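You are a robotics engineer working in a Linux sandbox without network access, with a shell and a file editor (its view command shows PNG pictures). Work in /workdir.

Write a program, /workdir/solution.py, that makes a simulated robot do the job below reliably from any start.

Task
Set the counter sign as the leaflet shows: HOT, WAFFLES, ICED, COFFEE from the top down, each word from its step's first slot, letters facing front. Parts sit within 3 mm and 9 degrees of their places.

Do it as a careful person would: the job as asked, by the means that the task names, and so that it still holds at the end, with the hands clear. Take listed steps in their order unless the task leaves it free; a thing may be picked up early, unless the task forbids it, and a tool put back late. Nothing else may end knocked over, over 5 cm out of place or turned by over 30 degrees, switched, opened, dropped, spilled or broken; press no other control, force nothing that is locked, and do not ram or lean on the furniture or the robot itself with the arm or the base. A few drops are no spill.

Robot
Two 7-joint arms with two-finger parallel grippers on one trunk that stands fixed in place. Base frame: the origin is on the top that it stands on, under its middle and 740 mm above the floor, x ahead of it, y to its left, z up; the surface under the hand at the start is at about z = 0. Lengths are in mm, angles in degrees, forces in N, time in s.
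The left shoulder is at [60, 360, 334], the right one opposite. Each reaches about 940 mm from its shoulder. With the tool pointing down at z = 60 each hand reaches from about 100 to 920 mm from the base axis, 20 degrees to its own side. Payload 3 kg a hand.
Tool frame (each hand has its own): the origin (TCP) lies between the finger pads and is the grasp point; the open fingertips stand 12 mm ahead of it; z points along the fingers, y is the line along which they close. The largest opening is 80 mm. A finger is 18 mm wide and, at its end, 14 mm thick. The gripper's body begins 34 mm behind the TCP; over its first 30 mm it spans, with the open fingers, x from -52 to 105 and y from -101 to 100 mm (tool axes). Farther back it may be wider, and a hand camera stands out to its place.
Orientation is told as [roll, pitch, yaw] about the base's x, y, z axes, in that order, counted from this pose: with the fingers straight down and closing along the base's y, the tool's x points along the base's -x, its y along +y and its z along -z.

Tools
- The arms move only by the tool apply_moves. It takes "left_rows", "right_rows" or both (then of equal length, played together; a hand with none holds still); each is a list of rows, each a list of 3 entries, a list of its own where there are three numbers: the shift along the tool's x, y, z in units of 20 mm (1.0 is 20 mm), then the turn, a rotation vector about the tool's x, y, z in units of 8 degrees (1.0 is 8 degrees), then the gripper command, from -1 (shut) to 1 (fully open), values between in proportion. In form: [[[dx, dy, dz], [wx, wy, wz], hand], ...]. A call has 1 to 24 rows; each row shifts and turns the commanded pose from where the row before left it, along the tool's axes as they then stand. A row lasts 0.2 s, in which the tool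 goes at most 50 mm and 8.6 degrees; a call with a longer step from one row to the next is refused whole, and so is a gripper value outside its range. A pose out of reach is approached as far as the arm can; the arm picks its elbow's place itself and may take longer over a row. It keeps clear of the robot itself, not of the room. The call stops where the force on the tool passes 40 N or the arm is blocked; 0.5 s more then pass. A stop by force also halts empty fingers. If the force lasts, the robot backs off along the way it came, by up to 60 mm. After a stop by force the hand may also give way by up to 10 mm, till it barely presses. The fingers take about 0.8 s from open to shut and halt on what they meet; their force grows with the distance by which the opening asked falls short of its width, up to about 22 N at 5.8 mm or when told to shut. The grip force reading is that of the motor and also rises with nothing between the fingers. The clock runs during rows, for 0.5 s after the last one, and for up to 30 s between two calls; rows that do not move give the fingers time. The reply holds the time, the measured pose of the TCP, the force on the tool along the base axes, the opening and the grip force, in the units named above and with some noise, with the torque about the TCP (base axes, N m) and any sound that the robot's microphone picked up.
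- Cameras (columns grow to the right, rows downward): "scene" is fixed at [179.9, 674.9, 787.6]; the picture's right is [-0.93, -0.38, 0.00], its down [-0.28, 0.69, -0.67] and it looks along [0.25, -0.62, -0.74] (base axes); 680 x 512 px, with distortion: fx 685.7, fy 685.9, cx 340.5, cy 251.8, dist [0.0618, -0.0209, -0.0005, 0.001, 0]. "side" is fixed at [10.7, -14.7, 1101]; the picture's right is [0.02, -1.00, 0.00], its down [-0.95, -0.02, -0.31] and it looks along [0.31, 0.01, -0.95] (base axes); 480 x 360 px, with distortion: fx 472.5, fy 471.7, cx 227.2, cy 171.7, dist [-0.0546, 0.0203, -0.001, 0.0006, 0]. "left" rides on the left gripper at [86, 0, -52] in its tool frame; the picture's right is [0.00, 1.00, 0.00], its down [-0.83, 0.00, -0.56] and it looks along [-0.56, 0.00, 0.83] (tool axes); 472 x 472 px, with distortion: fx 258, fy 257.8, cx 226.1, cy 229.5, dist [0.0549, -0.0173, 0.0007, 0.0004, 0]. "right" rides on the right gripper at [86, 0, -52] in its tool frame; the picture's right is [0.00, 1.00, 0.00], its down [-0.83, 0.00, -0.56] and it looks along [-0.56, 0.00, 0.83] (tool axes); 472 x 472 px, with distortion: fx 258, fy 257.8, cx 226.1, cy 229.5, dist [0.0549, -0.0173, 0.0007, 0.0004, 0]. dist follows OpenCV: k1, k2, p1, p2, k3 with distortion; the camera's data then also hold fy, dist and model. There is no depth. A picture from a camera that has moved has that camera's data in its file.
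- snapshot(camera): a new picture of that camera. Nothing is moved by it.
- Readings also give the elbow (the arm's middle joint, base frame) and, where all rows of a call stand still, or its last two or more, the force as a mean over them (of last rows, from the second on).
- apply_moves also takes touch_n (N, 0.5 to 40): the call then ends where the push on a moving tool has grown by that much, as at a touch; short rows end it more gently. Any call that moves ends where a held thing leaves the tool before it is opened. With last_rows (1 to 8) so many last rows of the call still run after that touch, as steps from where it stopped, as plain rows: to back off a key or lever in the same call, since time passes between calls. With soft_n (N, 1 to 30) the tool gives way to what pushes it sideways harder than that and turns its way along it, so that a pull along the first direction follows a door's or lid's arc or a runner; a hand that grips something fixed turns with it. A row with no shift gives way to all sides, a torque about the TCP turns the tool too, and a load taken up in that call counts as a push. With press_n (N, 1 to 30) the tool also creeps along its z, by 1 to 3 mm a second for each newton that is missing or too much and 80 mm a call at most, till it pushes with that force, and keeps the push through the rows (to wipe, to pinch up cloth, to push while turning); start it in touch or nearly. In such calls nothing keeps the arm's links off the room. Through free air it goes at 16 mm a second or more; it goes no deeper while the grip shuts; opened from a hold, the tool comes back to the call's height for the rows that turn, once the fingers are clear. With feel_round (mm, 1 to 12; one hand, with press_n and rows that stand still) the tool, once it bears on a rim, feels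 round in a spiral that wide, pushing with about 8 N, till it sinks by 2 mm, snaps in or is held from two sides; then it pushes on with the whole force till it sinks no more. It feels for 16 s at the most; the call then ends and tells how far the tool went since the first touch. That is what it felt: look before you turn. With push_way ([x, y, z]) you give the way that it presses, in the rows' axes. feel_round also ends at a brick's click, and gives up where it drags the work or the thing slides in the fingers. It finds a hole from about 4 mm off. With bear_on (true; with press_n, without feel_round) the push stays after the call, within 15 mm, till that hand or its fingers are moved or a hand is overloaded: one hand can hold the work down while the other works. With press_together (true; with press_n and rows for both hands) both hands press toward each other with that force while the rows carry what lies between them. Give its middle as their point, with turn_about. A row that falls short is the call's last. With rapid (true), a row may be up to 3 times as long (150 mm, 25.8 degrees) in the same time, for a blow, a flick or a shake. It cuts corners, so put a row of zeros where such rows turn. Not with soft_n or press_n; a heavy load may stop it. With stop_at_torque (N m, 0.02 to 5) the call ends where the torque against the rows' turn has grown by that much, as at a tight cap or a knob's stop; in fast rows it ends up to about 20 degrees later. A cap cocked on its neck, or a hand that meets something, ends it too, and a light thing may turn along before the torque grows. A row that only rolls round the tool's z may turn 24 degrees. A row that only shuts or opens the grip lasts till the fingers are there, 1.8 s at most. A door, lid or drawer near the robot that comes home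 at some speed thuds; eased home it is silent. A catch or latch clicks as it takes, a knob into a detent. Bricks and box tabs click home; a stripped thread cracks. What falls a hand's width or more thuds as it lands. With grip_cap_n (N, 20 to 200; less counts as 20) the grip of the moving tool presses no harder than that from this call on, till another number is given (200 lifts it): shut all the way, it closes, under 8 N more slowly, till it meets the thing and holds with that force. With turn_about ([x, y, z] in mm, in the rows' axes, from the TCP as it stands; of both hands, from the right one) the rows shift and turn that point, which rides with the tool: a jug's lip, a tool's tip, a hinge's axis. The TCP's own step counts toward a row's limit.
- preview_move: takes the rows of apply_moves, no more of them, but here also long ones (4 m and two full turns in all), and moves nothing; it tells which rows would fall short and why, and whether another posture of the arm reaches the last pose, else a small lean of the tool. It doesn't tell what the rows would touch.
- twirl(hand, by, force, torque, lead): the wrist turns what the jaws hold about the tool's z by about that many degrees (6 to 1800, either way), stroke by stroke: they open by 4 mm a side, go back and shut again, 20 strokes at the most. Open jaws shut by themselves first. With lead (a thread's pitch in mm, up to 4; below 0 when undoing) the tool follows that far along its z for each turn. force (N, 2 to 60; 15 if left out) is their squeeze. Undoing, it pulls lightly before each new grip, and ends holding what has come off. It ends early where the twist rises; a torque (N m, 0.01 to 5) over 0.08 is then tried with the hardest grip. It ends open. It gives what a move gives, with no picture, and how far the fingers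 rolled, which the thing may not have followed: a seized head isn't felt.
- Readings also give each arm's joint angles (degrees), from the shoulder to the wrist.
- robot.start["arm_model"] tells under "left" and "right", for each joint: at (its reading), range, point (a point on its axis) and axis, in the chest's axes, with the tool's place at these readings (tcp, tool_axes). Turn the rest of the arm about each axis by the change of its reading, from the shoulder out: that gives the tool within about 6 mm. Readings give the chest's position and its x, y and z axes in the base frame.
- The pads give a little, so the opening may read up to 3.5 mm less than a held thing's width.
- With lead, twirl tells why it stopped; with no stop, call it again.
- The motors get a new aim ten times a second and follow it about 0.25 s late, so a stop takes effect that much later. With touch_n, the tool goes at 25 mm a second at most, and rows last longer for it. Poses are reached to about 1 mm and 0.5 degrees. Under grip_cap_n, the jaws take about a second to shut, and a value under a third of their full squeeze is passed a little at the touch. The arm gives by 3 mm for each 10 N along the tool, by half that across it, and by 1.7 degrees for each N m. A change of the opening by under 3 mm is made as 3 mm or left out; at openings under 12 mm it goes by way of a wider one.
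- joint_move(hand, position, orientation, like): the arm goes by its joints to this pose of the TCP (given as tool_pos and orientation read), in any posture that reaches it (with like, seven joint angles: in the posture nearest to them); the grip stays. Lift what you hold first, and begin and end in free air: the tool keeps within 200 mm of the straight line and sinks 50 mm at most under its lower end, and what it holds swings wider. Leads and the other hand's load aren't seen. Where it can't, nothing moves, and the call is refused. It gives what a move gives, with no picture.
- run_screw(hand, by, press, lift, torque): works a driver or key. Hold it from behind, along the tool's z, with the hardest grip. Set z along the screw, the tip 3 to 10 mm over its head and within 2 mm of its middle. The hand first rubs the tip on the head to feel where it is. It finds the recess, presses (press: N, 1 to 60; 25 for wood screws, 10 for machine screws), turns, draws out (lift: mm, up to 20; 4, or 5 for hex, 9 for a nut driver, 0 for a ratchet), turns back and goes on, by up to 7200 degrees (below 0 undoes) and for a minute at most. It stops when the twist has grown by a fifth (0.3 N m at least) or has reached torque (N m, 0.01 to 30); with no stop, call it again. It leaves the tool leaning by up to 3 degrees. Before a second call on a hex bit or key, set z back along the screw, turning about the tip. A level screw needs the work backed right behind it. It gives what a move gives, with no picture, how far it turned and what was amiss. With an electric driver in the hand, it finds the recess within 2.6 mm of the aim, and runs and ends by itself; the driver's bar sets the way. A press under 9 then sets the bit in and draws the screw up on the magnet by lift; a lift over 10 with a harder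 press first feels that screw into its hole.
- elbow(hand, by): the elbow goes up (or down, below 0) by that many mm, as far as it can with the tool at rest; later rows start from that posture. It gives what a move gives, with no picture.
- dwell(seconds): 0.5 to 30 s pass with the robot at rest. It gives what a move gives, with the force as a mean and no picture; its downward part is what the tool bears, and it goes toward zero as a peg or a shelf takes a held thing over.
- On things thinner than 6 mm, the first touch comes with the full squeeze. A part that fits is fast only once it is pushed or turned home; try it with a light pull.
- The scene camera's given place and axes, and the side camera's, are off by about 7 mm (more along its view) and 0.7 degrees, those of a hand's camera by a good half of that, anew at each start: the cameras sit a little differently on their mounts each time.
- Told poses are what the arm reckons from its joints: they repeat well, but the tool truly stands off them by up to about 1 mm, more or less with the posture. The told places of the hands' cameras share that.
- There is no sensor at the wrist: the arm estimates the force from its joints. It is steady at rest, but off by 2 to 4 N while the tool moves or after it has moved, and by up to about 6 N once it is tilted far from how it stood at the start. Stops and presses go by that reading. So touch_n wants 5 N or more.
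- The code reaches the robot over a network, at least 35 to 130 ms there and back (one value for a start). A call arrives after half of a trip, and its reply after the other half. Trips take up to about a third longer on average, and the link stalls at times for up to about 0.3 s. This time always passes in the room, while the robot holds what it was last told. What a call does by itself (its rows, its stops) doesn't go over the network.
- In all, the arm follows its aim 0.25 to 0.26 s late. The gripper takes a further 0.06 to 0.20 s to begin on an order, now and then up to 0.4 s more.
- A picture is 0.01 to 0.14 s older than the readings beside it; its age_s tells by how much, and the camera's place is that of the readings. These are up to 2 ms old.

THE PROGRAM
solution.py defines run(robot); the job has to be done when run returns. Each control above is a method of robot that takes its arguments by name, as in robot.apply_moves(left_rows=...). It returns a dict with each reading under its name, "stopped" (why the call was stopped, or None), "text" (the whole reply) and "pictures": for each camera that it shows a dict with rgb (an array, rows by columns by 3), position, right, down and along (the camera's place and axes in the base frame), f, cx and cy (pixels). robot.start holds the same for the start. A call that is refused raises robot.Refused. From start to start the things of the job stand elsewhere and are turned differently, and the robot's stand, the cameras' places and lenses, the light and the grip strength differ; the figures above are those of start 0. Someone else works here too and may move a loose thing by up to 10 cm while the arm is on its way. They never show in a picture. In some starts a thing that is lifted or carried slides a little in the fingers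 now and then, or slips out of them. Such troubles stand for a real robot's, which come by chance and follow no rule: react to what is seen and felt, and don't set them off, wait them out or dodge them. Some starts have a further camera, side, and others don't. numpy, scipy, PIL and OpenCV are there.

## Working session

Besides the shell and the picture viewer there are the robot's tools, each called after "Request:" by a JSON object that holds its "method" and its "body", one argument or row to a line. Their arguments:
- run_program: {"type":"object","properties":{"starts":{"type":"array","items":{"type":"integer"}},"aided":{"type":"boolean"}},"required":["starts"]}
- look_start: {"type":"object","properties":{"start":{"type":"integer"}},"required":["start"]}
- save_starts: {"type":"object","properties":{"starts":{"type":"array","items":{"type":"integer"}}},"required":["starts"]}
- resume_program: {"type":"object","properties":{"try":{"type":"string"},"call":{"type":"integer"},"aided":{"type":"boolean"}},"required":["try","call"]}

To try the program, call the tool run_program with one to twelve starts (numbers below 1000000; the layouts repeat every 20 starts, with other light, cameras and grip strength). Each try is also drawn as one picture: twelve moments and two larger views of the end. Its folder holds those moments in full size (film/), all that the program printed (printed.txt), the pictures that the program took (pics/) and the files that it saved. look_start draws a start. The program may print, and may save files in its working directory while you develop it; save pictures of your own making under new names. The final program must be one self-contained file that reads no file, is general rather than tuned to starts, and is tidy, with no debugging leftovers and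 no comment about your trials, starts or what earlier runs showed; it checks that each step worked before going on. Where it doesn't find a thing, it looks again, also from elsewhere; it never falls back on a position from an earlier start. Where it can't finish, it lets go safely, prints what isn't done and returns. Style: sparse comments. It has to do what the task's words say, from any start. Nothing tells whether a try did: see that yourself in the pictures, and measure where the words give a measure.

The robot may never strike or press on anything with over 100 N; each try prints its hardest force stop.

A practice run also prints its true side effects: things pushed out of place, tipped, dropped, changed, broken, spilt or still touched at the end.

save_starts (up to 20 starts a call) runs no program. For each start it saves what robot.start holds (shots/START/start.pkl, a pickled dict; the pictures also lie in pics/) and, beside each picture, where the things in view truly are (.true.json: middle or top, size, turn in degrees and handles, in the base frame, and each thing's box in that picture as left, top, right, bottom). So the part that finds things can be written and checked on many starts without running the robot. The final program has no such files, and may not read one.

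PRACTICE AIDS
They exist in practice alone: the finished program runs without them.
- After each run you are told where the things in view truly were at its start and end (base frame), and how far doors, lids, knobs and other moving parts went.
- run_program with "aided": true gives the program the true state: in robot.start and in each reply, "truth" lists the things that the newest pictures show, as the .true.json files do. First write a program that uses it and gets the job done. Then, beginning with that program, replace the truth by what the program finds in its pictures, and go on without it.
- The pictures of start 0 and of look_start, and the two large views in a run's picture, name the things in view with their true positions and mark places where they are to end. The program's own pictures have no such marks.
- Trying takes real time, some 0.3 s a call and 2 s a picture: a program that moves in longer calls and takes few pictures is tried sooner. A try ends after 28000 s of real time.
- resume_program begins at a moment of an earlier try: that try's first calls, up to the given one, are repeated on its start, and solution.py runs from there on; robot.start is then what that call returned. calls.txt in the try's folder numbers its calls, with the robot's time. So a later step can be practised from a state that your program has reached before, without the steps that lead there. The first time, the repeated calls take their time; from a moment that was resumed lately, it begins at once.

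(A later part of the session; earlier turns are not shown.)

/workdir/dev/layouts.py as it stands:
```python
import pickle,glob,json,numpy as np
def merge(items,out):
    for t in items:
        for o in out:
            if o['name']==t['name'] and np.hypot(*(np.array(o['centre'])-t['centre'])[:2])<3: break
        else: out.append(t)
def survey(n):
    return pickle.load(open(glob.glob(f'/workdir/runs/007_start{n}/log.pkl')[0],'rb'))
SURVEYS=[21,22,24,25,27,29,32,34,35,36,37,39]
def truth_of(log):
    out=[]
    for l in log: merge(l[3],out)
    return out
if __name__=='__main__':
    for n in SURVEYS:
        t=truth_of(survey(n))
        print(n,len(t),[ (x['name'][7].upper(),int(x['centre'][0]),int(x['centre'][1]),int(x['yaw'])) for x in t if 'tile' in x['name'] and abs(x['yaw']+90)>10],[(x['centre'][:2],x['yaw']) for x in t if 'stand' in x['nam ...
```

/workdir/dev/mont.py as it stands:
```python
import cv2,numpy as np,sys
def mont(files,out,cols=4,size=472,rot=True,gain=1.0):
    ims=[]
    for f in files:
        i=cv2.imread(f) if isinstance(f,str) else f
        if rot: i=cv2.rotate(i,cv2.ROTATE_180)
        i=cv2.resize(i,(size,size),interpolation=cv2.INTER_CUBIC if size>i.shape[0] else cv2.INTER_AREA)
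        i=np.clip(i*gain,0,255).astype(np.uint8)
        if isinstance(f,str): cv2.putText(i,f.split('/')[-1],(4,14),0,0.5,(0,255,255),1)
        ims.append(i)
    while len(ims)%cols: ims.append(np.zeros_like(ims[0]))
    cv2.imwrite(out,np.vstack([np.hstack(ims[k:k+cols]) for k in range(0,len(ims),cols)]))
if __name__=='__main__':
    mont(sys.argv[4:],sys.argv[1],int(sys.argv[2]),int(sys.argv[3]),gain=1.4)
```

```bash
cd /workdir && cat src/30_tiles.py src/35_letters.py src/38_room.py
```

```text
# ---------------------------------------------------------------- finding tiles

def tile_edges():
    """The twelve edges of a tile in pieces, and the normals of the two faces that meet in each."""
    axes = np.diag(TILE_HALF)
    edges, faces = [], []
    for k in range(3):
        pieces = int(TILE_HALF[k] // 5.2) + 1
        for a, b in itertools.product((-axes[k - 1], axes[k - 1]), (-axes[k - 2], axes[k - 2])):
            for part in (np.arange(pieces) + 0.5) / pieces * 1.7 - 0.85:
                edges.append((a + b + part * axes[k], axes[k] * 0.85 / pieces, np.zeros(3)))
                faces.append((unit(a), unit(b)))
    return np.array(edges), np.array(faces)


TILE_EDGES, TILE_FACES = tile_edges()


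def tile_sight(view, frame, solids, lit_top=True):
    """The edges of a tile that this view should show; lit_top takes its top for the brightest."""
    eye = carry(inverse(frame), view.eye)
    facing = (TILE_FACES * unit(eye - TILE_EDGES[:, :1])).sum(axis=2)
    upward = TILE_FACES @ frame[2, :3]
    rows, first = np.arange(len(facing)), facing.argmax(axis=1)
    of_top = upward.max(axis=1) > 0.8
    first = np.where(of_top, upward.argmax(axis=1), first)
    edges = TILE_EDGES.copy()
    edges[:, 2] = -TILE_FACES[rows, 1 - first]
    plain = (facing.max(axis=1) > 0.25) & (of_top | (np.abs(facing).min(axis=1) > 0.06))
    keep = plain & visible_edges(view, frame, edges, solids)
    if lit_top:
        keep &= of_top
    return Sight(view, view.grey, edges[keep], signed=lit_top)


def find_tops(view, middle, half, height, sides=(26, 14), least=0.06):
    """Places and yaws of bright rectangles of that size which lie level at that height."""
    image, valid = view.plan(np.log(view.grey + 8), middle, half, height, 1.0)
    image, size = image.T.copy(), len(image)
    best, yaws = np.full(image.shape, -1, np.float32), np.zeros(image.shape)
    for yaw in np.arange(0.0, 180.0, 7.5):
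        turn = cv2.getRotationMatrix2D(((size - 1) / 2,) * 2, yaw, 1)
        turned = cv2.warpAffine(image, turn, (size, size), borderMode=cv2.BORDER_REPLICATE)
        contrasts = []
        for axis, length, width in ((0, sides[0], sides[1]), (1, sides[1], sides[0])):
            band = cv2.blur(turned, (length - 3, 3)[::1 - 2 * axis])
            contrasts += [np.roll(band, side * (width // 2 - 2), axis)
                          - np.roll(band, side * (width // 2 + 2), axis) for side in (-1, 1)]
        score = np.min(contrasts, axis=0) + 0.1 * np.minimum(np.mean(contrasts, axis=0), 0.6)
        score = cv2.warpAffine(score, turn, (size, size), flags=cv2.WARP_INVERSE_MAP)
        yaws[score > best] = yaw
        best = np.maximum(best, score)
    best *= cv2.erode(valid.T.astype(np.uint8), np.ones((13, 13)))
    rows, columns = np.nonzero((best > least) & (best == cv2.dilate(best, np.ones((17, 17)))))
    order = np.argsort(-best[rows, columns])
    return [(np.array([middle[0] - half + c, middle[1] - half + r, height]), yaws[r, c], best[r, c])
            for r, c in zip(rows[order], columns[order])]


# ---------------------------------------------------------------- reading letters

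def arc(x, z, half_width, half_height, first, last):
    angles = np.radians(np.linspace(first, last, 24))
    return list(zip(x + half_width * np.cos(angles), z + half_height * np.sin(angles)))


STROKES = {  # middle lines on the tile's front, from its centre
    "A": [[(-9.0, -5), (0, 15.2), (9.0, -5)], [(-5, 1.7), (5, 1.7)]],
    "C": [arc(2.0, 5.7, 9.2, 9.2, 52, 308)],
    "D": [[(-7.6, -3.2), (-7.6, 14.5)] + arc(-1.2, 5.65, 8.9, 8.85, 90, -90) + [(-7.6, -3.2)]],
    "E": [[(4.6, 14.5), (-4.2, 14.5), (-4.2, -3.2), (4.6, -3.2)], [(-4.2, 6), (4.3, 6)]],
    "F": [[(4.3, 14.5), (-4, 14.5), (-4, -4)], [(-4, 6), (4, 6)]],
    "H": [[(-7.1, -4), (-7.1, 15)], [(7.1, -4), (7.1, 15)], [(-7, 5.9), (7, 5.9)]],
    "I": [[(0, -4), (0, 15)]],
    "L": [[(-4.5, 15), (-4.5, -3.2), (4.9, -3.2)]],
    "O": [arc(0, 5.7, 9.2, 9.2, 0, 360)],
    "S": [arc(0.5, 11, 4.2, 3.8, 40, 240) + arc(-0.2, 1, 4.7, 4.4, 65, -155)],
    "T": [[(-7, 14.5), (7, 14.5)], [(0, 14.5), (0, -4)]],
    "W": [[(-9.8, 16), (-4.6, -3.5), (0, 14.5), (4.6, -3.5), (9.8, 16)]],
}
LETTERS = sorted(STROKES)
FLIPS = [pose(turn=turn) for turn in ((0, 0, 0), (0, 180, 0), (0, 0, 180), (180, 0, 0))]
FACE_X, FACE_Z = np.arange(-11.0, 11.5), np.arange(20.0, -20.5, -1)


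def draw_glyphs():
    """Each letter upright and upside down, at a pixel a millimetre with a margin of one."""
    glyphs = []
    for letter in LETTERS:
        ink = np.zeros((43 * 8, 25 * 8), np.uint8)
        lines = [np.rint((np.array(line) * (1, -1) + (12.5, 21.5)) * 8 - 0.5).astype(np.int32)
                 for line in STROKES[letter]]
        cv2.polylines(ink, lines, False, 255, 21 if letter == "W" else 29)
        ink[:38], ink[216:] = 0, 0
        ink = cv2.resize(ink, (25, 43), interpolation=cv2.INTER_AREA) / np.float32(255)
        glyphs += [ink, ink[::-1, ::-1]]
    return np.dstack(glyphs)


GLYPHS = draw_glyphs()


def read_face(view, frame, solids):
    """Log likelihoods of each letter upright and upside down, and of none, on the front face."""
    nothing = np.zeros((len(LETTERS), 2)), 0.0
    toward = unit(carry(inverse(frame), view.eye) + (0, TILE_HALF[1], 0))
    if toward[1] > -0.25:
        return nothing
    points = carry(frame, lattice(FACE_Z, [-TILE_HALF[1]], FACE_X)[:, ::-1])
    seen = view.shows(points, solids)
    if seen.mean() < 0.5:
        return nothing
    pixels = view.project(points).reshape(len(FACE_Z), len(FACE_X), 2)
    shade = view.sample(view.grey, pixels).ravel()[seen]

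    scale = np.column_stack([pixels[20, 12] - pixels[20, 11], pixels[21, 11] - pixels[20, 11]])
    blur = np.linalg.inv(0.8 * np.linalg.inv(scale.T @ scale) + 0.2 * np.eye(2))
    offsets = lattice(np.arange(-7, 8), np.arange(-7, 8))[:, ::-1]
    kernel = np.exp(-0.5 * ((offsets @ blur) * offsets).sum(axis=1)).reshape(15, 15)
    inks = cv2.filter2D(GLYPHS, -1, kernel / kernel.sum(), borderType=cv2.BORDER_CONSTANT)
    inks = np.stack([inks[r:r + len(FACE_Z), c:c + len(FACE_X)].reshape(len(seen), -1)[seen]
                     for r in range(3) for c in range(3)])

    z, x = (lattice(FACE_Z, FACE_X)[seen] / 20).T
    smooth = np.column_stack([z ** 0, z, z ** 2, z ** 3, x, x * z])
    paper = np.ones(len(shade), bool)
    for _ in range(3):
        light = np.maximum(smooth @ np.linalg.lstsq(smooth[paper], shade[paper], rcond=None)[0], 3)
        paper = shade > 0.85 * light
    basis = np.linalg.qr(smooth)[0]
    dark = 1 - np.minimum(shade / light, 1.3)
    dark -= basis @ (basis.T @ dark)
    inks = inks - basis @ (basis.T @ inks)
    overlap, energy, blank = dark @ inks, (inks ** 2).sum(axis=1), dark @ dark
    depth = np.clip(overlap / np.maximum(energy, 1e-6), 0.5, 1.0)
    errors = (blank - 2 * depth * overlap + depth ** 2 * energy).min(axis=0)
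    least = min(errors.min(), blank)
    weight = min(seen.sum() * abs(np.linalg.det(scale)) / 25, 25) / (least + 0.003 * seen.sum())
    return (least - errors).reshape(-1, 2) * weight, (least - blank) * weight


def read_tile(view, frame, solids):
    """Log likelihoods by letter and by the flip that turns the frame into the tile's own."""
    scores = np.zeros((len(LETTERS), len(FLIPS)))
    for side in (0, 2):
        inked, blank = read_face(view, frame @ FLIPS[side], solids)
        scores[:, side:side + 2] += inked
        scores[:, 2 - side:4 - side] += blank
    return np.maximum(scores, -40)


# ---------------------------------------------------------------- trays and leaflet

def find_tray(views, middle, half=300.0, step=3.0):
    """The pose of a grey-green tray near this place, or None."""
    total = count = 0
    for view in views:
        smooth = cv2.blur(view.rgb, (5, 5)) + 3
        hue, valid = view.plan(np.log(smooth[..., 0] / smooth[..., 1]), middle, half, 8.0, step)
        total = total + valid * np.sign(np.percentile(hue[valid], 8) + 0.06 - hue)
        count = count + valid
    green = (total / np.maximum(count, 1)).T.astype(np.float32)
    size = len(green)
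    inner = tuple(int(2 * side / step) // 2 * 2 + 1 for side in TRAY_HALF)
    best = (0.4, None)
    for yaw in np.arange(-90.0, 90.0, 1.5):
        turn = cv2.getRotationMatrix2D(((size - 1) / 2,) * 2, yaw, 1)
        turned = cv2.warpAffine(green, turn, (size, size))
        inside, with_ring = (cv2.boxFilter(turned, -1, tuple(np.add(inner, ring)), normalize=False,
                                           borderType=cv2.BORDER_CONSTANT) for ring in (0, 8))
        score = (2 * inside - with_ring) / np.prod(inner)
        if score.max() > best[0]:
            row, column = np.unravel_index(score.argmax(), score.shape)
            offset = (np.array([column, row]) - (size - 1) / 2) * step
            best = (score.max(), level_pose((*middle, 0), yaw) @ pose((*offset, 0)))
    return best[1]


def tray_boxes(tray):
    x, y = TRAY_HALF
    parts = [((0, 0, 0), (x, y, TRAY_FLOOR))]
    for side in (-1, 1):
        parts += [((side * (x - 2), 0, 0), (5, y, TRAY_RIM)), ((0, side * (y - 2), 0), (x, 5, TRAY_RIM))]
    return [(tray @ pose(place), np.array(half, float)) for place, half in parts]


def raised_points(first, second):
    """Points in space from two pictures taken side by side."""
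    images = [np.clip(128 * view.grey / (cv2.blur(view.grey, (41, 41)) + 4), 0, 255).astype(np.uint8)
              for view in (first, second)]
    free = 255 - cv2.dilate(first.finger_mask(), np.ones((25, 25)))
    corners = cv2.goodFeaturesToTrack(cv2.blur(images[0], (3, 3)), 900, 0.03, 5, mask=free)
    if corners is None:
        return np.zeros((0, 3))
    rays = first.rays(corners)
    guess = second.project(first.eye + 330 * rays).astype(np.float32).reshape(-1, 1, 2)
    ends, found, _ = cv2.calcOpticalFlowPyrLK(*images, corners, guess, winSize=(15, 15), maxLevel=2,
                                              flags=cv2.OPTFLOW_USE_INITIAL_FLOW)
    others, base = second.rays(ends), second.eye - first.eye
    across = np.cross(rays, others)
    depth = (np.cross(base, others) * across).sum(axis=1) / np.maximum((across ** 2).sum(axis=1), 1e-9)
    points = first.eye + depth[:, None] * rays
    good = ((found.ravel() > 0) & (np.linalg.norm(second.project(points) - ends[:, 0], axis=1) < 0.7)
            & first.frames(corners[:, 0], 10) & second.shows(points) & (depth > 130) & (depth < 700))
    return points[good & (points[:, 2] > 20)]


def find_leaflet(points):
    """The steep, printed sheet among these points as a box, or None."""
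    if len(points) < 40:
        return None
    picks = points[np.random.default_rng(0).integers(len(points), size=(600, 3))]
    normals = unit(np.cross(picks[:, 1] - picks[:, 0], picks[:, 2] - picks[:, 0]))
    close = np.abs(normals @ points.T - (normals * picks[:, 0]).sum(axis=1)[:, None]) < 4
    close &= ((np.abs(normals[:, 2]) < 0.75) & (np.linalg.norm(normals, axis=1) > 0.5))[:, None]
    inside = close[close.sum(axis=1).argmax()]
    if inside.sum() < 40:
        return None
    for _ in range(3):
        middle = points[inside].mean(axis=0)
        normal = np.linalg.svd(points[inside] - middle, full_matrices=False)[2][2]
        inside = np.abs((points - middle) @ normal) < 4
    normal *= np.sign(normal[2])
    across = unit(np.cross(UP, normal))
    slope = np.cross(normal, across)
    middle += across * np.percentile((points[inside] - middle) @ across, (2, 98)).mean()
    middle += slope * (LEAFLET_HALF[1] - 20 - middle[2] / slope[2])
    half = np.array(LEAFLET_HALF)
    return pose(middle - normal * (half[2] - 3), np.column_stack([across, slope, normal])), half
```

```bash
cd /workdir && cat src/40_arm.py src/45_arm.py src/50_scene.py
```

```text
# ---------------------------------------------------------------- arms

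class Reach:
    """Kinematics of one arm with its elbow upright over the line from shoulder to wrist."""

    def __init__(self, start, hand):
        model = start["arm_model"][hand]
        points, axes = np.array(model["point"]), np.array(model["axis"])
        tool_z = np.array(model["tool_axes"])[2]
        self.shoulder = points[1] + np.array(start["chest position"])
        self.side = np.sign(self.shoulder[1])
        self.upper = np.linalg.norm(points[3] - points[1])
        self.fore = np.linalg.norm(points[4] - points[3])
        self.bend = np.arccos(abs(unit(points[4] - points[3]) @ axes[4]))
        to_wrist = points[4] - np.array(model["tcp"])
        self.length = -to_wrist @ tool_z
        self.offset = np.linalg.norm(to_wrist + self.length * tool_z)
        self.ranges = np.array(model["range"])

    def solve(self, tools):
        """For each tool pose: wrist point, elbow point, its span and the last three joints."""
        x, y, z, tcp = (tools[:, None, :3, i] for i in range(4))
        roll = np.radians(np.arange(-180.0, 181.0, 6.0))[None]
        _, _, _, twist, _, skew = self._posture(x, y, z, tcp, roll)
        crossing = (skew[:, :-1] * skew[:, 1:] <= 0)
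        cost = np.where(crossing, np.abs(twist[:, :-1]), np.inf)
        best, rows = cost.argmin(axis=1), np.arange(len(tools))
        a, b = skew[rows, best], skew[rows, best + 1]
        roll = roll[0, best] + np.radians(6.0) * np.clip(a / np.where(a == b, 1, a - b), 0, 1)
        wrist, elbow, span, twist, flex, _ = (
            v[:, 0] for v in self._posture(x, y, z, tcp, roll[:, None]))
        span = np.where(np.isfinite(cost[rows, best]), span, 0.0)
        low, high = self.ranges[6]
        middle = (low + high) / 2
        last = middle + wrap(-self.side * np.degrees(roll) - middle)
        return wrist, elbow, span, np.stack([twist, flex, last], axis=1)

    def _posture(self, x, y, z, tcp, roll):
        out = -np.cos(roll)[..., None] * x + np.sin(roll)[..., None] * y
        wrist = tcp - self.length * z - self.offset * out
        line = wrist - self.shoulder
        span = np.linalg.norm(line, axis=-1)
        along = unit(line)
        normal = unit(np.cross(UP, along))
        rise = np.cross(along, normal)
        cos = (span ** 2 + self.fore ** 2 - self.upper ** 2) / (2 * span * self.fore)
        dip = np.arccos(np.clip(cos, -1, 1))[..., None]
        elbow = wrist - self.fore * (np.cos(dip) * along - np.sin(dip) * rise)
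        forearm = np.cos(dip + self.bend) * along - np.sin(dip + self.bend) * rise
        hinge = np.cross(out, z)
        twist = np.degrees(np.arccos(np.clip((hinge * normal).sum(-1), -1, 1)))
        flex = np.degrees(np.arctan2((forearm * out).sum(-1), (forearm * z).sum(-1)))
        return wrist, elbow, span, twist, flex, (forearm * hinge).sum(-1)



def hand_points(gap):
    """Points on the outside of the fingers, the hand's body and the wrist, in the tool's axes."""
    fingers = [lattice(np.linspace(-half, half, 4),
                       side * (gap / 2 + np.array([1, thickness / 2, thickness])), [z])
               for side in (-1, 1)
               for z, thickness, half in ((FINGERTIP, 13.5, 9), (2.4, 13.5, 9),
                                          (-7.6, 16.2, 10), (-22, 26, 10.5))]
    across, along = np.linspace(-52, 105, 13), np.linspace(-101, 101, 16)
    body = [lattice(across, along, [-34.5]), lattice(across[::3], along[[0, -1]], [-65, -100]),
            lattice(across[[0, -1]], along[::3], [-65, -100])]
    angles, z = lattice(np.radians(np.arange(0, 360, 45)), [-150, -210]).T
    return np.concatenate(fingers + body + [np.c_[60 * np.cos(angles), 60 * np.sin(angles), z]])


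def sweep(start, goal, turn=None, step=35.0):
    """Poses a row apart from start to goal; turn picks the way round the vertical."""
    if turn is None:
        turn = wrap(heading(goal) - heading(start))
    rest = turn_between(pose(turn=UP * turn) @ start, goal)
    rows = max(distance(start, goal) / step, (abs(turn) + np.linalg.norm(rest)) / 7.5, 1)
    rest = pose(turn=-UP * turn)[:3, :3] @ rest
    return np.array([pose(start[:3, 3] + part * (goal - start)[:3, 3],
                          (pose(turn=UP * turn * part) @ pose(turn=rest * part) @ start)[:3, :3])
                     for part in np.linspace(0, 1, int(np.ceil(rows)) + 1)[1:]])


def heading(tool):
    return float(np.degrees(np.arctan2(-tool[0, 1], tool[1, 1])))


class Arm:
    """Moves one arm and takes the pictures of its hand."""

    def __init__(self, robot, hand, readings):
        self.robot, self.hand, self.readings = robot, hand, readings
        self.reach = Reach(robot.start, hand)
        self.side = self.reach.side
        self.lens = robot.start["pictures"][hand]
        self.told_mount = self.mount = inverse(self.tool) @ told_frame(self.lens)
        self.opening = 80.0
        self.busy = True  # not out of the other arm's way
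        self.held = self.hold = None  # the tile in the fingers, and the tool's pose on it

    def read(self, name):
        return self.readings[f"{self.hand}_{name}"]

    @property
    def tool(self):
        roll, pitch, yaw = self.read("orientation")
        return tool_pose(self.read("tool_pos"), yaw, pitch, roll)

    @property
    def gap(self):
        return self.read("finger_gap")

    def look(self):
        picture = self.robot.snapshot(camera=self.hand)["pictures"][self.hand]
        turn = told_frame(picture)[:3, :3] @ self.told_mount[:3, :3].T
        view = View(picture, pose(self.read("tool_pos"), turn), self.gap, self.mount)
        dbg_view(self, view, picture)  #DBG
        return view

    def reaches(self, tools):
        """Which poses the arm reaches at ease, with its wrist, elbow and last joint there."""
        wrist, elbow, span, joints = self.reach.solve(tools)
        twist, flex, last = joints.T
        (least, most), (low, high) = self.reach.ranges[5:]
        easy = ((span > 222) & (span < 700) & (twist < 80) & (flex > least + 6) & (flex < most - 6)
                & (last > low + 6) & (last < high - 6)
                & (np.linalg.norm((wrist - self.reach.shoulder)[:, :2], axis=1) > 170))
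        return easy, wrist, elbow, last

    def rows(self, poses):
        steps = [inverse(a) @ b for a, b in zip([self.tool, *poses], poses)]
        return [[(step[:3, 3] / 20).tolist(), (turn_between(np.eye(4), step) / 8).tolist(),
                 self.opening / 40 - 1] for step in steps]

    def play(self, rows, **options):
        """Runs the rows and returns why they were stopped, if they were."""
        for first in range(0, len(rows), 24):
            try:
                reply = self.robot.apply_moves(
                    **{f"{self.hand}_rows": rows[first:first + 24]}, **options)
            except self.robot.Refused as refusal:
                raise Trouble(f"a move was refused: {refusal}") from None
            self.readings.update(reply)
            dbg_move(self, rows[first:first + 24], options, reply)  #DBG
            if reply["stopped"]:
                return reply["stopped"]
        return None

    def follow(self, poses):
        stopped = self.play(self.rows(poses))
        if stopped or distance(self.tool, poses[-1]) > 12:
            raise Trouble(f"the {self.hand} arm did not arrive: {stopped}")

    def move(self, goal, step=35.0):
        self.follow(sweep(self.tool, goal, step=step))

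    def rise(self, by):
        self.move(shifted(self.tool, UP * by), step=15)

    def settle(self, goal):
        """Takes up the play in the joints by coming to the goal from one side each time."""
        aside = np.r_[unit(goal[:3, 3] * (1, 1, 0) - self.reach.shoulder * (1, 1, 0))[:2], 0]
        aside = 1.5 * aside + 1.5 * np.cross(UP, aside) + 2.5 * UP
        for _ in range(4):
            miss = (self.tool - goal)[:3, 3]
            dbg('  settle miss', miss, turn_between(goal, self.tool))  #DBG
            if np.hypot(*miss[:2]) < 0.35 and abs(miss[2]) < 1 and np.linalg.norm(
                    turn_between(goal, self.tool)) < 0.7:
                return
            start = shifted(goal, aside)
            self.follow([*sweep(self.tool, start), start, goal])

    def set_opening(self, opening):
        self.opening = float(np.clip(opening, 0, 80))
        self.play(self.rows([self.tool]))

    def allows(self, poses):
        """Whether the robot itself expects to follow these poses."""
        keep = np.unique(np.linspace(0, len(poses) - 1, min(len(poses), 24)).astype(int))
        try:
            reply = self.robot.preview_move(**{f"{self.hand}_rows": self.rows(poses[keep])})
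        except self.robot.Refused:
            return False
        if "short" in reply["text"]: dbg('  PREVIEW', reply["text"][:300])  #DBG
        return "short" not in reply["text"]


# ---------------------------------------------------------------- what is known of the table

class Tile:
    """A loose tile. Once its letter is read, its frame is the tile's own."""

    def __init__(self, frame, upright=0.0):
        self.frame = frame
        self.scores = np.zeros((len(LETTERS), len(FLIPS)))
        self.scores[:, 1::2] -= upright
        self.letter = None
        self.read_from = []
        self.failures = Counter()

    @property
    def box(self):
        return self.frame, TILE_HALF


class Scene:
    def __init__(self):
        self.stand = None
        self.trays = {}
        self.leaflets = []
        self.loose = []
        self.seated = {}
        self.room = None

    def seat(self, step, slot):
        return seat_pose(self.stand, step, slot)

    def things(self, skip=None):
        """Everything that stands up from the table."""
        boxes = self.leaflets + [tile.box for tile in self.loose if tile is not skip]
        if self.stand is not None:
            boxes += stand_boxes(self.stand) + [(self.seat(*key), TILE_HALF) for key in self.seated]
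        return boxes

    def solids(self, skip=None):
        table = (pose((0, 0, -50)), np.array([2000.0, 2000.0, 50.0]))
        return Boxes(self.things(skip) + [table]
                     + [box for tray in self.trays.values() for box in tray_boxes(tray)])

    def floor(self, points):
        height = np.zeros(np.shape(points)[:-1])
        for tray in self.trays.values():
            on_tray = (np.abs(carry(inverse(tray), points)[..., :2]) < TRAY_HALF).all(axis=-1)
            height = np.where(on_tray, TRAY_FLOOR, height)
        return height

    def measure_room(self):
        """The stretch of table that the things on it show to be free of walls."""
        corners = np.concatenate([carry(tray, lattice((-1, 1), (-1, 1), [0]) * (*TRAY_HALF, 0))
                                  for tray in self.trays.values()])
        self.room = (corners[:, 0].max() + 170, corners[:, 1].min() - 120, corners[:, 1].max() + 120)

    def missing(self):
        return sum(map(len, WORDS)) - len(self.seated) - len(self.loose)

    def unread(self):
        return [tile for tile in self.loose if tile.letter is None]

    def name_tiles(self):
        """Gives each tile its letter once that is clearly the likeliest of those left."""
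        while True:
            left = Counter("".join(WORDS))
            left.subtract([*self.seated.values(), *(tile.letter for tile in self.loose)])
            spent = np.array([[-15.0 * (left[letter] < 1)] for letter in LETTERS])
            best = (6.0, None, None)
            for tile in self.unread():
                scores = (tile.scores + spent).ravel()
                second, first = np.argsort(scores)[-2:]
                if scores[first] - scores[second] > best[0]:
                    best = (scores[first] - scores[second], tile, first)
            _, tile, index = best
            if tile is None:
                return
            tile.letter = LETTERS[index // len(FLIPS)]
            tile.frame = tile.frame @ FLIPS[index % len(FLIPS)]
            dbg('  named', tile.letter, tile.frame[:3, 3], '%.0f' % yaw_of(tile.frame), 'margin %.0f' % best[0])  #DBG

    def fit_tile(self, frame, views, skip=None, freedom=(4, 4, 0.7, 0, 0, 6), reaches=(4, 2.5, 1.5)):
        things = self.things(skip)
        return Fit(frame, [tile_sight(view, frame, things) for view in views], freedom, reaches)

    def read_letters(self, view):
        for tile in self.unread():
            fit = self.fit_tile(tile.frame, [view], tile, (2, 2, 0.1, 0, 0, 1), (3, 1.5))
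            if fit.share > 0.65:
                others = [(frame, half + 1) for frame, half in self.things(tile)]
                tile.scores += read_tile(view, fit.frame, others)
        self.name_tiles()

    def add_standing(self, views, middle, half=280.0, upright=0.0):
        """Adds the standing tiles that all these pictures agree on."""
        height = TRAY_FLOOR + 2 * TILE_HALF[2]
        for place, yaw, _ in find_tops(views[0], middle, half, height, least=0.1)[:60]:
            place[2] = self.floor(place) + TILE_HALF[2]
            things = self.things()
            if Boxes(things).clearance(place[None])[0] < 5 or not views[0].shows(place + UP * 22, things):
                continue
            fit = self.fit_tile(level_pose(place, yaw), views, freedom=(5, 5, 1.5, 0, 0, 8))
            if fit.share > 0.8 and fit.count >= 14 and abs(fit.step[2]) < 4:
                frame = self.fit_tile(level_pose((*fit.frame[:2, 3], place[2]), yaw_of(fit.frame)),
                                      views, freedom=(5, 5, 0, 0, 0, 8)).frame
                self.loose.append(Tile(frame, upright))
                dbg('  tile', frame[:3, 3], '%.0f' % yaw_of(frame), fit.count, '%.2f %.1f' % (fit.share, fit.step[2]))  #DBG

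    def free_spots(self, tile, radius):
        """Places on the trays and the table with level room around them, the nearest first."""
        front, right, left = self.room
        spots = lattice(np.arange(190, front - 70, 17), np.arange(right + 110, left - 110, 17), [6])
        uneven = self.things(tile)
        for tray in self.trays.values():
            uneven += tray_boxes(tray)[1:] + [(tray @ pose((x, 0, 0)), np.array([13, 112, 10]))
                                              for x in RAILS]
        spots = spots[Boxes(uneven).clearance(spots) > radius]
        spots[:, 2] = self.floor(spots)
        cost = np.linalg.norm(spots - tile.frame[:3, 3], axis=1) + 150 * (spots[:, 2] == 0)
        return spots[np.argsort(cost)]
```

```bash
cd /workdir && cat src/60_plan.py src/70_job.py src/90_debug.py dev/lib.py
```

```text
# ---------------------------------------------------------------- planning

def clear(scene, arm, tools, points, margin, skip=None):
    """Which tool poses the arm reaches with these points of the hand clear of everything."""
    tools = np.asarray(tools).reshape(-1, 4, 4)
    good, wrist, elbow, _ = arm.reaches(tools)
    solids = scene.solids(skip)
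    good &= solids.clearance(np.stack([wrist, elbow], axis=1)).min(axis=1) > 70
    for index in np.flatnonzero(good):
        cloud = carry(tools[index], points)
        x, y, z = cloud.T
        low = z < 420
        good[index] = (
            np.hypot(x - arm.reach.shoulder[0], np.abs(y) - abs(arm.reach.shoulder[1])).min() > 105
            and np.hypot(x, y).min() > 125
            and (scene.room is None or not low.any()
                 or x[low].max() < scene.room[0] and scene.room[1] < y.min() < y.max() < scene.room[2])
            and solids.near(cloud, margin).clearance(cloud).min() > margin)
    return good


def route(scene, arm, start, goal, points, skip=None, lowest=60.0):
    """Legs up, across and down that lead the hand from start to goal, or None."""
    turn = wrap(heading(goal) - heading(start))
    first, last = arm.reaches(np.array([start, goal]))[3]
    turn += 360 * round((arm.side * (last - first) - turn) / 360)
    outward = unit((start[:3, 3] / 2 + goal[:3, 3] / 2 - arm.reach.shoulder) * (1, 1, 0))
    for height in np.arange(max(lowest, min(start[2, 3], goal[2, 3])), 500.0, 25.0):
        high = [shifted(end, UP * max(height - end[2, 3], 0)) for end in (start, goal)]
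        across = sweep(*high, turn)
        parts = np.linspace(0, np.pi, len(across) + 1)[1:, None]
        for bulge in (0, 50, 110):
            leg = across.copy()
            leg[:, :3, 3] += bulge * np.sin(parts) * outward
            if np.linalg.norm(np.diff([high[0], *leg], axis=0)[:, :3, 3], axis=1).max() > 48:
                continue
            if clear(scene, arm, leg, points, 12.0, skip).all():
                up, down = sweep(start, high[0], step=20), sweep(high[1], goal, step=20)
                if not clear(scene, arm, down, points, 0.0, skip).all():
                    return None
                return [part for part, needed in ((up, distance(start, high[0]) > 1), (leg, True),
                                                  (down, distance(high[1], goal) > 1)) if needed]
    return None


def resting_axes(frame):
    """The turn of the tile's frame that brings its most vertical axis up, and the halves then."""
    axis = np.abs(frame[2, :3]).argmax()
    z = np.eye(3)[axis] * np.sign(frame[2, axis])
    x = np.eye(3)[1 if axis == 0 else 0]
    turn = np.column_stack([x, np.cross(z, x), z])
    return pose(turn=turn), np.abs(turn.T) @ TILE_HALF


def holds(frame, yaws=(0, 180), leans=(0,), shifts=(0,)):
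    """Tool poses on a resting tile, in its frame, each with the width that the fingers meet."""
    turn, half = resting_axes(frame)
    result = []
    for lean, shift, yaw in itertools.product(leans, shifts, yaws):
        angle = np.radians(abs(lean))
        ahead = FINGERTIP * np.cos(angle) + 9 * np.sin(angle)
        depth = min(GRIP_DEPTH + 9 * np.sin(angle), 2 * half[2] - 1.8)
        tool = pose(turn=UP * yaw) @ tool_pose((shift, 0, half[2] - depth + ahead), pitch=lean)
        result.append((turn @ tool, 2 * half[1 if yaw % 180 == 0 else 0]))
    return result


def with_tile(hold, width):
    """The points of a hand that holds a tile."""
    corners = lattice((-1, 0, 1), (-1, 1), (-1, 0, 1)) * TILE_HALF
    return np.concatenate([hand_points(width), carry(inverse(hold), corners)])


class Grip:
    """One way for one arm to hold a tile."""

    def __init__(self, arm, hold, width):
        self.arm, self.hold, self.width = arm, hold, width

    def fits(self, scene, tile, frames, spare=8.0, margin=1.5):
        """At which of these poses of the tile the hand has room to come and go."""
        tools = np.asarray(frames).reshape(-1, 4, 4) @ self.hold
        good = clear(scene, self.arm, tools, hand_points(self.width + spare), margin, tile)
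        if good.any():
            tools[:, 2, 3] += 55
            good[good] = clear(scene, self.arm, tools[good], hand_points(self.width + spare), margin, tile)
        return good


def plan_move(scene, arms, tile, seat):
    """The next grip on this tile and where it takes it: to the seat, or to a better resting pose."""
    arms = sorted(arms, key=lambda arm: np.linalg.norm(arm.reach.shoulder - tile.frame[:3, 3])
                  + 400 * tile.failures[arm.hand])
    seating = [Grip(arm, *hold) for arm in arms for hold in holds(seat)]
    seating = [grip for grip in seating if grip.fits(scene, tile, seat, 3.5, 0.3)[0]]
    if tile.frame[2, 2] > 0.9:
        for grip in seating:
            if grip.fits(scene, tile, tile.frame)[0]:
                yield grip, seat
        grips = [Grip(arm, *hold) for lean in (0, 20, -20, 35, -32, 45) for arm in arms
                 for hold in holds(tile.frame, (0, 180, 90, 270), [lean])]
        rests = [level_pose(spot + UP * TILE_HALF[2], yaw_of(seat) + turn)
                 for spot in scene.free_spots(tile, 24)[:240:3] for turn in (0, 45, -45, 90, -90, 180)]
        yield from transfers(scene, tile, grips, rests, seating)


def transfers(scene, tile, grips, rests, then):
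    """Grips and resting poses to which they can take the tile, so that one of the next fits."""
    grips = [grip for grip in grips if grip.fits(scene, tile, tile.frame)[0]]
    for first in range(0, len(rests) if grips else 0, 48):
        batch = np.array(rests[first:first + 48])
        useful = np.zeros(len(batch), bool)
        for grip in then:
            useful |= grip.fits(scene, tile, batch, 14, 6)
        for grip in grips if useful.any() else ():
            for rest in batch[useful][grip.fits(scene, tile, batch[useful], 10, 3)][:2]:
                yield grip, rest


def viewpoints(target, azimuths, elevations, ranges, mount):
    """Tool poses whose camera has the target in its picture, seen from these directions."""
    tools = []
    for azimuth, elevation, reach in lattice(azimuths, elevations, ranges):
        eye = target + pose(turn=(0, 0, azimuth))[:3, :3] @ pose(turn=(0, -elevation, 0))[:3, 0] * reach
        for swing, pitch in itertools.product((0, -30, 30, -60, 60), (-15, 5, 25)):
            tool = tool_pose((0, 0, 0), azimuth + 180 + swing, pitch)
            tools.append(shifted(tool, eye - tool[:3, :3] @ mount[:3, 3]))
    return np.array(tools)


def reading_worth(camera, faces, things=None):
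    """How well the camera would show each of these tile fronts."""
    points = np.array([carry(face, lattice((-10, 10), [-TILE_HALF[1]], (-6, 18))) for face in faces])
    toward = camera.eye - points.mean(axis=1)
    facing = -(unit(toward) * np.array([face[:3, 1] for face in faces])).sum(axis=1)
    detail = facing * camera.focal[0] ** 2 / (toward ** 2).sum(axis=1)
    seen = camera.frames(camera.project(points), 25)
    if things is not None:
        seen &= ~things.hide(points, camera.eye)
    return np.minimum(detail, 1.3) ** 1.5 * (facing > 0.3) * seen.mean(axis=1) ** 3


def plan_reading(scene, arms, faces, weights, avoid=()):
    """Arms and tool poses from which to read these fronts, above all the first; best first."""
    face, options = faces[0], []
    azimuth = np.degrees(np.arctan2(-face[1, 1], -face[0, 1]))
    upward = -face[2, 1] > 0.7
    for arm in arms:
        tools = viewpoints(face[:3, 3] + UP * 6,
                           np.arange(0, 360, 60) if upward else azimuth + np.array([0, -25, 25, -50, 50]),
                           (60, 80) if upward else (28, 38, 48, 58), (135, 175, 230, 300), arm.mount)
        for tool in tools[arm.reaches(tools)[0]]:
            camera = Camera(arm.lens, tool @ arm.mount)
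            if all(np.linalg.norm(camera.eye - eye) > 35 for eye in avoid):
                worth = reading_worth(camera, faces)
                if worth[0] > 0.05:
                    options.append((worth @ weights * (1.3 if arm.busy else 1), arm, tool, camera))
    options.sort(key=lambda option: -option[0])
    ranked, points = [], hand_points(80)
    for hope, arm, tool, camera in options:
        if len(ranked) >= 3 and hope < sorted(r[0] for r in ranked)[-3]:
            break
        if clear(scene, arm, tool, points, 14.0)[0]:
            worth = reading_worth(camera, faces, Boxes(scene.things() + finger_boxes(tool, 80)))
            if worth[0] > 0.05:
                ranked.append((worth @ weights * (1.3 if arm.busy else 1), arm, tool))
    return [option[1:] for option in sorted(ranked, key=lambda option: -option[0])]


# ---------------------------------------------------------------- the job

class Job:
    def __init__(self, robot):
        readings = dict(robot.start)
        self.arms = [Arm(robot, hand, readings) for hand in HANDS]
        self.scene = Scene()

    # ------------------------------------------------------------ getting about

    def points(self, arm):
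        if arm.held:
            return with_tile(arm.hold, arm.gap)
        return hand_points(max(arm.gap, arm.opening))

    def park(self, arm):
        if arm.busy:
            arm.opening = 80.0
            self.travel(arm, tool_pose((520, 340 * arm.side, 470)), alone=False)
            arm.busy = False

    def travel(self, arm, goal, skip=None, alone=True):
        for other in self.arms if alone else ():
            if other is not arm:
                self.park(other)
        lowest = 60.0 if self.scene.room else 330.0
        legs = route(self.scene, arm, arm.tool, goal, self.points(arm), skip, lowest)
        if legs is None or not arm.allows(np.concatenate(legs)):
            raise Trouble(f"the {arm.hand} arm has no way to {goal[:3, 3].round()}")
        arm.busy = True
        for leg in legs:
            arm.follow(leg)

    def look_from(self, arm, tool):
        self.travel(arm, tool)
        return arm.look()

    # ------------------------------------------------------------ the first look round

    def survey(self):
        scene, pairs = self.scene, []
        for arm in self.arms:
            self.park(arm)
        for arm in self.arms:
            self.calibrate(arm)
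            pairs.append([self.look_from(arm, tool_pose((420, y * arm.side, 330), 0, 25))
                          for y in (260, 320)])
        for arm, views in zip(self.arms, pairs):
            tray = find_tray(views, (350, 290 * arm.side))
            if tray is None:
                raise Trouble(f"no tray is seen on the {arm.hand}")
            scene.trays[arm.hand] = tray
            points = raised_points(*views)
            points = points[(Boxes(stand_boxes(scene.stand)).clearance(points) > 15)
                            & (scene.floor(points) * (points[:, 2] < 70) == 0)]
            leaflet = find_leaflet(points)
            dbg('tray', tray[:2, 3], yaw_of(tray), 'points', len(points), leaflet and (leaflet[0][:3, 2], carry(leaflet[0], (0, -165, 27))))  #DBG
            scene.leaflets += [leaflet] if leaflet else []
        scene.measure_room()
        for arm, views in zip(self.arms, pairs):
            scene.add_standing(views, scene.trays[arm.hand][:2, 3], upright=10.0)
        dbg('missing', scene.missing())  #DBG

    def calibrate(self, arm):
        """Finds the stand, and with it how the camera sits on the hand."""
        scene, middle = self.scene, np.array([350.0, 0.0])
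        views = [self.look_from(arm, tool_pose((400, 20 * arm.side, 330), -20 * arm.side, 25))]
        arm.mount, share = mount_from_pads(views[0])
        stand = find_stand(views[0], middle)[0][1]
        for yaw in (-90, -160):
            tool = tool_pose((0, 0, 0), yaw * arm.side, 20)
            eye = stand[:3, 3] + UP * 350 + tool[:3, 0] * (50, 50, 0)
            views.append(self.look_from(arm, shifted(tool, eye - tool[:3, :3] @ arm.mount[:3, 3])))
        fit = fit_stand(stand, views, reaches=(6, 4, 2.5, 1.5), calibrate=True)
        dbg('calib', arm.hand, share, fit.share, fit.frame[:3, 3], yaw_of(fit.frame), fit.step[6:])  #DBG
        if fit.share < 0.8:
            raise Trouble("the stand is not found")
        arm.mount = arm.mount @ fit.mount
        scene.stand = level_pose((*fit.frame[:2, 3], 0), yaw_of(fit.frame))

    # ------------------------------------------------------------ reading

    def read_more(self):
        """Takes one more picture of the fronts of unread tiles. Tells whether there was one."""
        faces = []
        for tile in self.scene.unread():
            odds = np.exp(tile.scores - tile.scores.max()).sum(axis=0)
            for side in (0, 2):
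                face = tile.frame @ FLIPS[side]
                chance = odds[side:side + 2].sum() / odds.sum()
                if chance > 0.05 and face[2, 1] < 0.7 and len(tile.read_from) < 6:
                    faces.append((chance * (1.5 + face[0, 1]) / (1 + len(tile.read_from)), face, tile))
        faces.sort(key=lambda entry: -entry[0])
        for index, (_, _, tile) in enumerate(faces):
            order = [faces[index]] + faces[:index] + faces[index + 1:]
            weights = np.array([entry[0] for entry in order])
            weights[0] *= 2
            for arm, tool in plan_reading(self.scene, self.arms, [entry[1] for entry in order],
                                          weights, tile.read_from)[:3]:
                tile.read_from.append((tool @ arm.mount)[:3, 3])
                arm.opening = 80.0
                try:
                    view = self.look_from(arm, tool)
                except Trouble:
                    continue
                dbg('read', tile.frame[:3, 3], arm.hand, tool[:3, 3], heading(tool))  #DBG
                self.scene.read_letters(view)
                return True
        return False

    # ------------------------------------------------------------ handling a tile

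    def pick(self, tile, grip):
        arm, scene = grip.arm, self.scene
        arm.opening = grip.width + 14
        self.travel(arm, shifted(tile.frame @ grip.hold, UP * 75))
        views = [arm.look()]
        self.refit(tile, views)
        arm.opening = grip.width + (14 if grip.fits(scene, tile, tile.frame, 14)[0] else 8)
        arm.move(shifted(tile.frame @ grip.hold, UP * 22), step=20)
        views.append(arm.look())
        self.refit(tile, views)
        arm.settle(shifted(tile.frame @ grip.hold, UP * 15))
        arm.move(tile.frame @ grip.hold, step=6)
        arm.set_opening(0)
        dbg('  gap', arm.gap, (inverse(tile.frame) @ arm.tool - grip.hold)[:3, 3])  #DBG
        if abs(arm.gap - grip.width) > 2:
            raise Trouble("the fingers did not close on the tile")
        scene.loose.remove(tile)
        hold = grip.hold.copy()
        hold[:3, 3] = (inverse(tile.frame) @ arm.tool)[:3, 3]
        hold[:3, 3] -= hold[:3, 1] * (hold[:3, 3] @ hold[:3, 1])
        arm.held, arm.hold = tile, hold
        self.check_hold(arm, arm.look())  #DBG

    def refit(self, tile, views):
        fit = self.scene.fit_tile(tile.frame, views, tile, (4, 4, 0.3, 0, 0, 6), (8, 4, 2))
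        dbg('  refit', fit.step[:6], fit.count, '%.2f' % fit.share)  #DBG
        if fit.share < 0.6:
            raise Trouble("the tile is not where it was")
        tile.frame = fit.frame

    def check_hold(self, arm, view):
        frame = view.tool @ inverse(arm.hold)
        fit = Fit(frame, [tile_sight(view, frame, [], lit_top=False)], (2, 1, 2, 0, 3, 0), (5, 3, 1.5), axes=frame[:3, :3])
        dbg('  in hand', fit.step[:6], fit.count, '%.2f' % fit.share, fit.error[[0, 2, 4]])  #DBG

    def follow_stand(self, arm, view):
        scene = self.scene
        things = [(scene.seat(*key), TILE_HALF + 1) for key in scene.seated]
        things += [(view.tool @ inverse(arm.hold), TILE_HALF + 1)] if arm.held else []
        fit = fit_stand(scene.stand, [view], things, scene.seated)
        dbg('  stand', fit.step[[0, 1, 2, 5]], fit.count, '%.2f' % fit.share, fit.error[:3])  #DBG
        if fit.share < 0.5:
            raise Trouble("the stand is not where it was")
        scene.stand = fit.frame

    def insert(self, arm, step, slot):
        scene = self.scene

        def over(height):
            return shifted(scene.seat(step, slot) @ arm.hold, UP * height)

        self.travel(arm, over(58))
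        view = arm.look()
        self.check_hold(arm, view)
        self.follow_stand(arm, view)
        arm.move(over(17), step=12)
        view = arm.look()
        self.check_hold(arm, view)
        self.follow_stand(arm, view)
        arm.settle(over(13))
        stopped = arm.play(arm.rows(sweep(arm.tool, over(-0.5), step=3)), touch_n=7)
        dbg('  down', (arm.tool - over(0))[:3, 3], arm.read('ft_force'), stopped)  #DBG
        if (arm.tool - over(0))[2, 3] > 2:
            arm.move(over(11.5))
            stopped = arm.play(arm.rows([arm.tool] * 3), press_n=6, feel_round=3)
            dbg('  FEEL', (arm.tool - over(0))[:3, 3], arm.read('ft_force'), stopped)  #DBG
            if (arm.tool - over(0))[2, 3] > 2:
                raise Trouble("the tile does not go in")
        arm.set_opening(arm.gap + 3.6)
        scene.seated[step, slot] = arm.held.letter
        arm.held = None
        arm.rise(25)

    def put_down(self, arm, rest):
        tile = arm.held
        self.travel(arm, shifted(rest @ arm.hold, UP * 60))
        arm.move(shifted(rest @ arm.hold, UP * 6), step=15)
        stopped = arm.play(arm.rows(sweep(arm.tool, shifted(rest @ arm.hold, -UP), step=2)), touch_n=6)
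        dbg('  put', (arm.tool - rest @ arm.hold)[:3, 3], arm.read('ft_force'), stopped)  #DBG
        tile.frame = level_pose((*(arm.tool @ inverse(arm.hold))[:2, 3], rest[2, 3]), yaw_of(rest))
        arm.set_opening(arm.gap + 10)
        self.scene.loose.append(tile)
        arm.held = None
        arm.rise(40)

    def fill(self, step, slot, letter):
        scene = self.scene
        for _ in range(6):
            seat = scene.seat(step, slot)
            plans = [(tile, *plan) for tile in scene.loose if tile.letter == letter
                     for plan in itertools.islice(plan_move(scene, self.arms, tile, seat), 1)]
            if not plans:
                raise Trouble(f"no way to get the {letter}")
            tile, grip, target = min(plans, key=lambda plan: (plan[2] is not seat, not plan[1].arm.busy))
            dbg('FILL', letter, tile.frame[:3, 3], '%.0f' % yaw_of(tile.frame), grip.arm.hand, grip.width, 'seat' if target is seat else target[:3, 3])  #DBG
            self.pick(tile, grip)
            if target is seat:
                return self.insert(grip.arm, step, slot)
            self.put_down(grip.arm, target)

    def run(self):
        self.survey()
        while self.read_more():
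            pass
        dbg('unread', [t.frame[:3, 3] for t in self.scene.unread()])  #DBG
        for step, word in enumerate(WORDS):
            for slot, letter in enumerate(word):
                self.fill(step, slot, letter)
        for arm in self.arms:
            self.park(arm)


def run(robot):
    Job(robot).run()


import time, traceback, pickle
np.set_printoptions(precision=2, suppress=True, linewidth=200)
_out, _views, _state = [], [], {'t': 0, 'calls': 0}
def dbg(*a):
    _out.append('%6.1f ' % _state['t'] + ' '.join(str(np.round(x, 2)) if isinstance(x, float) else str(x) for x in a))
def dbg_view(arm, view, picture):
    job = _state['job']
    p = {k: v for k, v in picture.items() if k != 'rgb'}
    p['jpg'] = cv2.imencode('.png', picture['rgb'], [cv2.IMWRITE_PNG_COMPRESSION, 1])[1]
    _views.append(dict(picture=p, tool=view.tool, gap=view.gap, mount=arm.mount, hand=arm.hand, hold=arm.hold if arm.held else None,
        stand=job.scene.stand, seated=dict(job.scene.seated), loose=[(t.frame, t.letter) for t in job.scene.loose], trays=dict(job.scene.trays), leaflets=list(job.scene.leaflets), t=_state['t'], truth=_state.get('truth')))
    view.index = len(_views) - 1
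    dbg('  [view %d]' % view.index)
def dbg_move(arm, rows, options, reply):
    _state['t'] = reply['time']
    if reply['stopped']: dbg('  STOP', reply['stopped'])
    for line in reply['text'].split('\n'):
        if 'sound' in line or 'heard' in line: dbg('  SOUND', line)
    e = arm.reaches(arm.tool[None])[2][0]
    if np.linalg.norm(e - arm.read('elbow')) > 80: dbg('  ELBOW', e, arm.read('elbow'))
class _Spy:
    def __init__(s, robot): s._r = robot
    def __getattr__(s, n):
        f = getattr(s._r, n)
        if n in ('start', 'Refused'): return f
        def g(**k):
            r = f(**k); _state['calls'] += 1
            if n == 'snapshot': _state['truth'] = r.get('truth')
            return r
        return g
def run(robot):
    t0, c0 = time.time(), time.process_time()
    try:
        _state['job'] = Job(_Spy(robot))
        _state['job'].run()
    except Exception:
        dbg('EXC', traceback.format_exc())
        print('EXC', traceback.format_exc().split('\n')[-2])
    s = _state['job'].scene
    dbg('END seated', len(s.seated), 'calls', _state['calls'], 'real %.0f cpu %.0f' % (time.time() - t0, time.process_time() - c0))
    print(_out[-1])
    open('out.txt', 'w').write('\n'.join(_out) + '\n')
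    pickle.dump(_views, open('views.pkl', 'wb'))
import glob,sys,pickle,time
sys.path.insert(0,'/workdir/dev')
for f in sorted(glob.glob('/workdir/src/[0-8]*.py')):
    exec(compile(open(f).read(),f,'exec'))
from layouts import *
from mont import mont
np.set_printoptions(precision=2,suppress=True,linewidth=170)
NOM=pose((86.5,0,-52.1),Rotation.from_euler('xyz',[-34.2,0,90],degrees=True).as_matrix())
def view_of(l,mount=NOM):
    h,tag,r,truth,pic=l
    tool=pose(r[h+'_tool_pos'],told_frame(pic)[:3,:3]@NOM[:3,:3].T)
    v=View(pic,tool,r[h+'_finger_gap'],mount); v.hand=h; v.tag=tag
    return v
def canvas(v,k=2,gain=None):
    im=v.rgb[...,::-1]; im=255*np.clip(im/np.percentile(im,99.5),0,1)**.8
    return cv2.resize(im,None,fx=k,fy=k,interpolation=cv2.INTER_CUBIC).clip(0,255).astype(np.uint8).copy()
def draw_box(im,v,frame,half,col=(0,255,0),k=2):
    c=lattice(*[(-1,1)]*3); p=((v.project(carry(frame,c*half))+.5)*k-.5)
    for i in range(8):
        for j in range(i):
            if np.abs(c[i]-c[j]).sum()==2: cv2.line(im,tuple((p[i]*16).astype(int)),tuple((p[j]*16).astype(int)),col,1,cv2.LINE_AA,4)
def draw_edges(im,v,edges,col=(0,255,0),k=2):
    a=(v.project(edges[:,0]-edges[:,1])+.5)*k-.5;b=(v.project(edges[:,0]+edges[:,1])+.5)*k-.5
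    for p,q in zip(a,b): cv2.line(im,tuple((p*16).astype(int)),tuple((q*16).astype(int)),col,1,cv2.LINE_AA,4)
def dbg(*a): print(*a)
def load(run):
    import os
    d=sorted(glob.glob(f'/workdir/runs/{run}*'))[-1]
    return pickle.load(open(d+'/views.pkl','rb'))
def vw(e,mount=None):
    p=dict(e['picture']); p['rgb']=cv2.imdecode(p['jpg'],1)
    return View(p,e['tool'],e['gap'],e['mount'] if mount is None else mount)
def scene_of(e):
    s=Scene(); s.stand=e['stand']; s.trays=e['trays']; s.leaflets=e['leaflets']; s.seated=e['seated']
    for f,l in e['loose']:
        t=Tile(f); t.letter=l; s.loose.append(t)
    if s.trays: s.measure_room()
    return s
def show(run,idx,cols=3,size=620,boxes=True):
    L=load(run); ims=[]
    for i in idx:
        e=L[i]; v=vw(e); im=canvas(v,2)
        if boxes:
            for f,l in e['loose']:
                if v.frames(v.project(f[:3,3])): draw_box(im,v,f,TILE_HALF)
            if e['hold'] is not None: draw_box(im,v,v.tool@inverse(e['hold']),TILE_HALF,(255,255,0))
        im=cv2.rotate(im,cv2.ROTATE_180); cv2.putText(im,str(i),(8,30),0,1,(0,0,255),2); ims.append(im)
    mont(ims,'/workdir/view/a.png',min(cols,len(ims)),size,rot=False)
```

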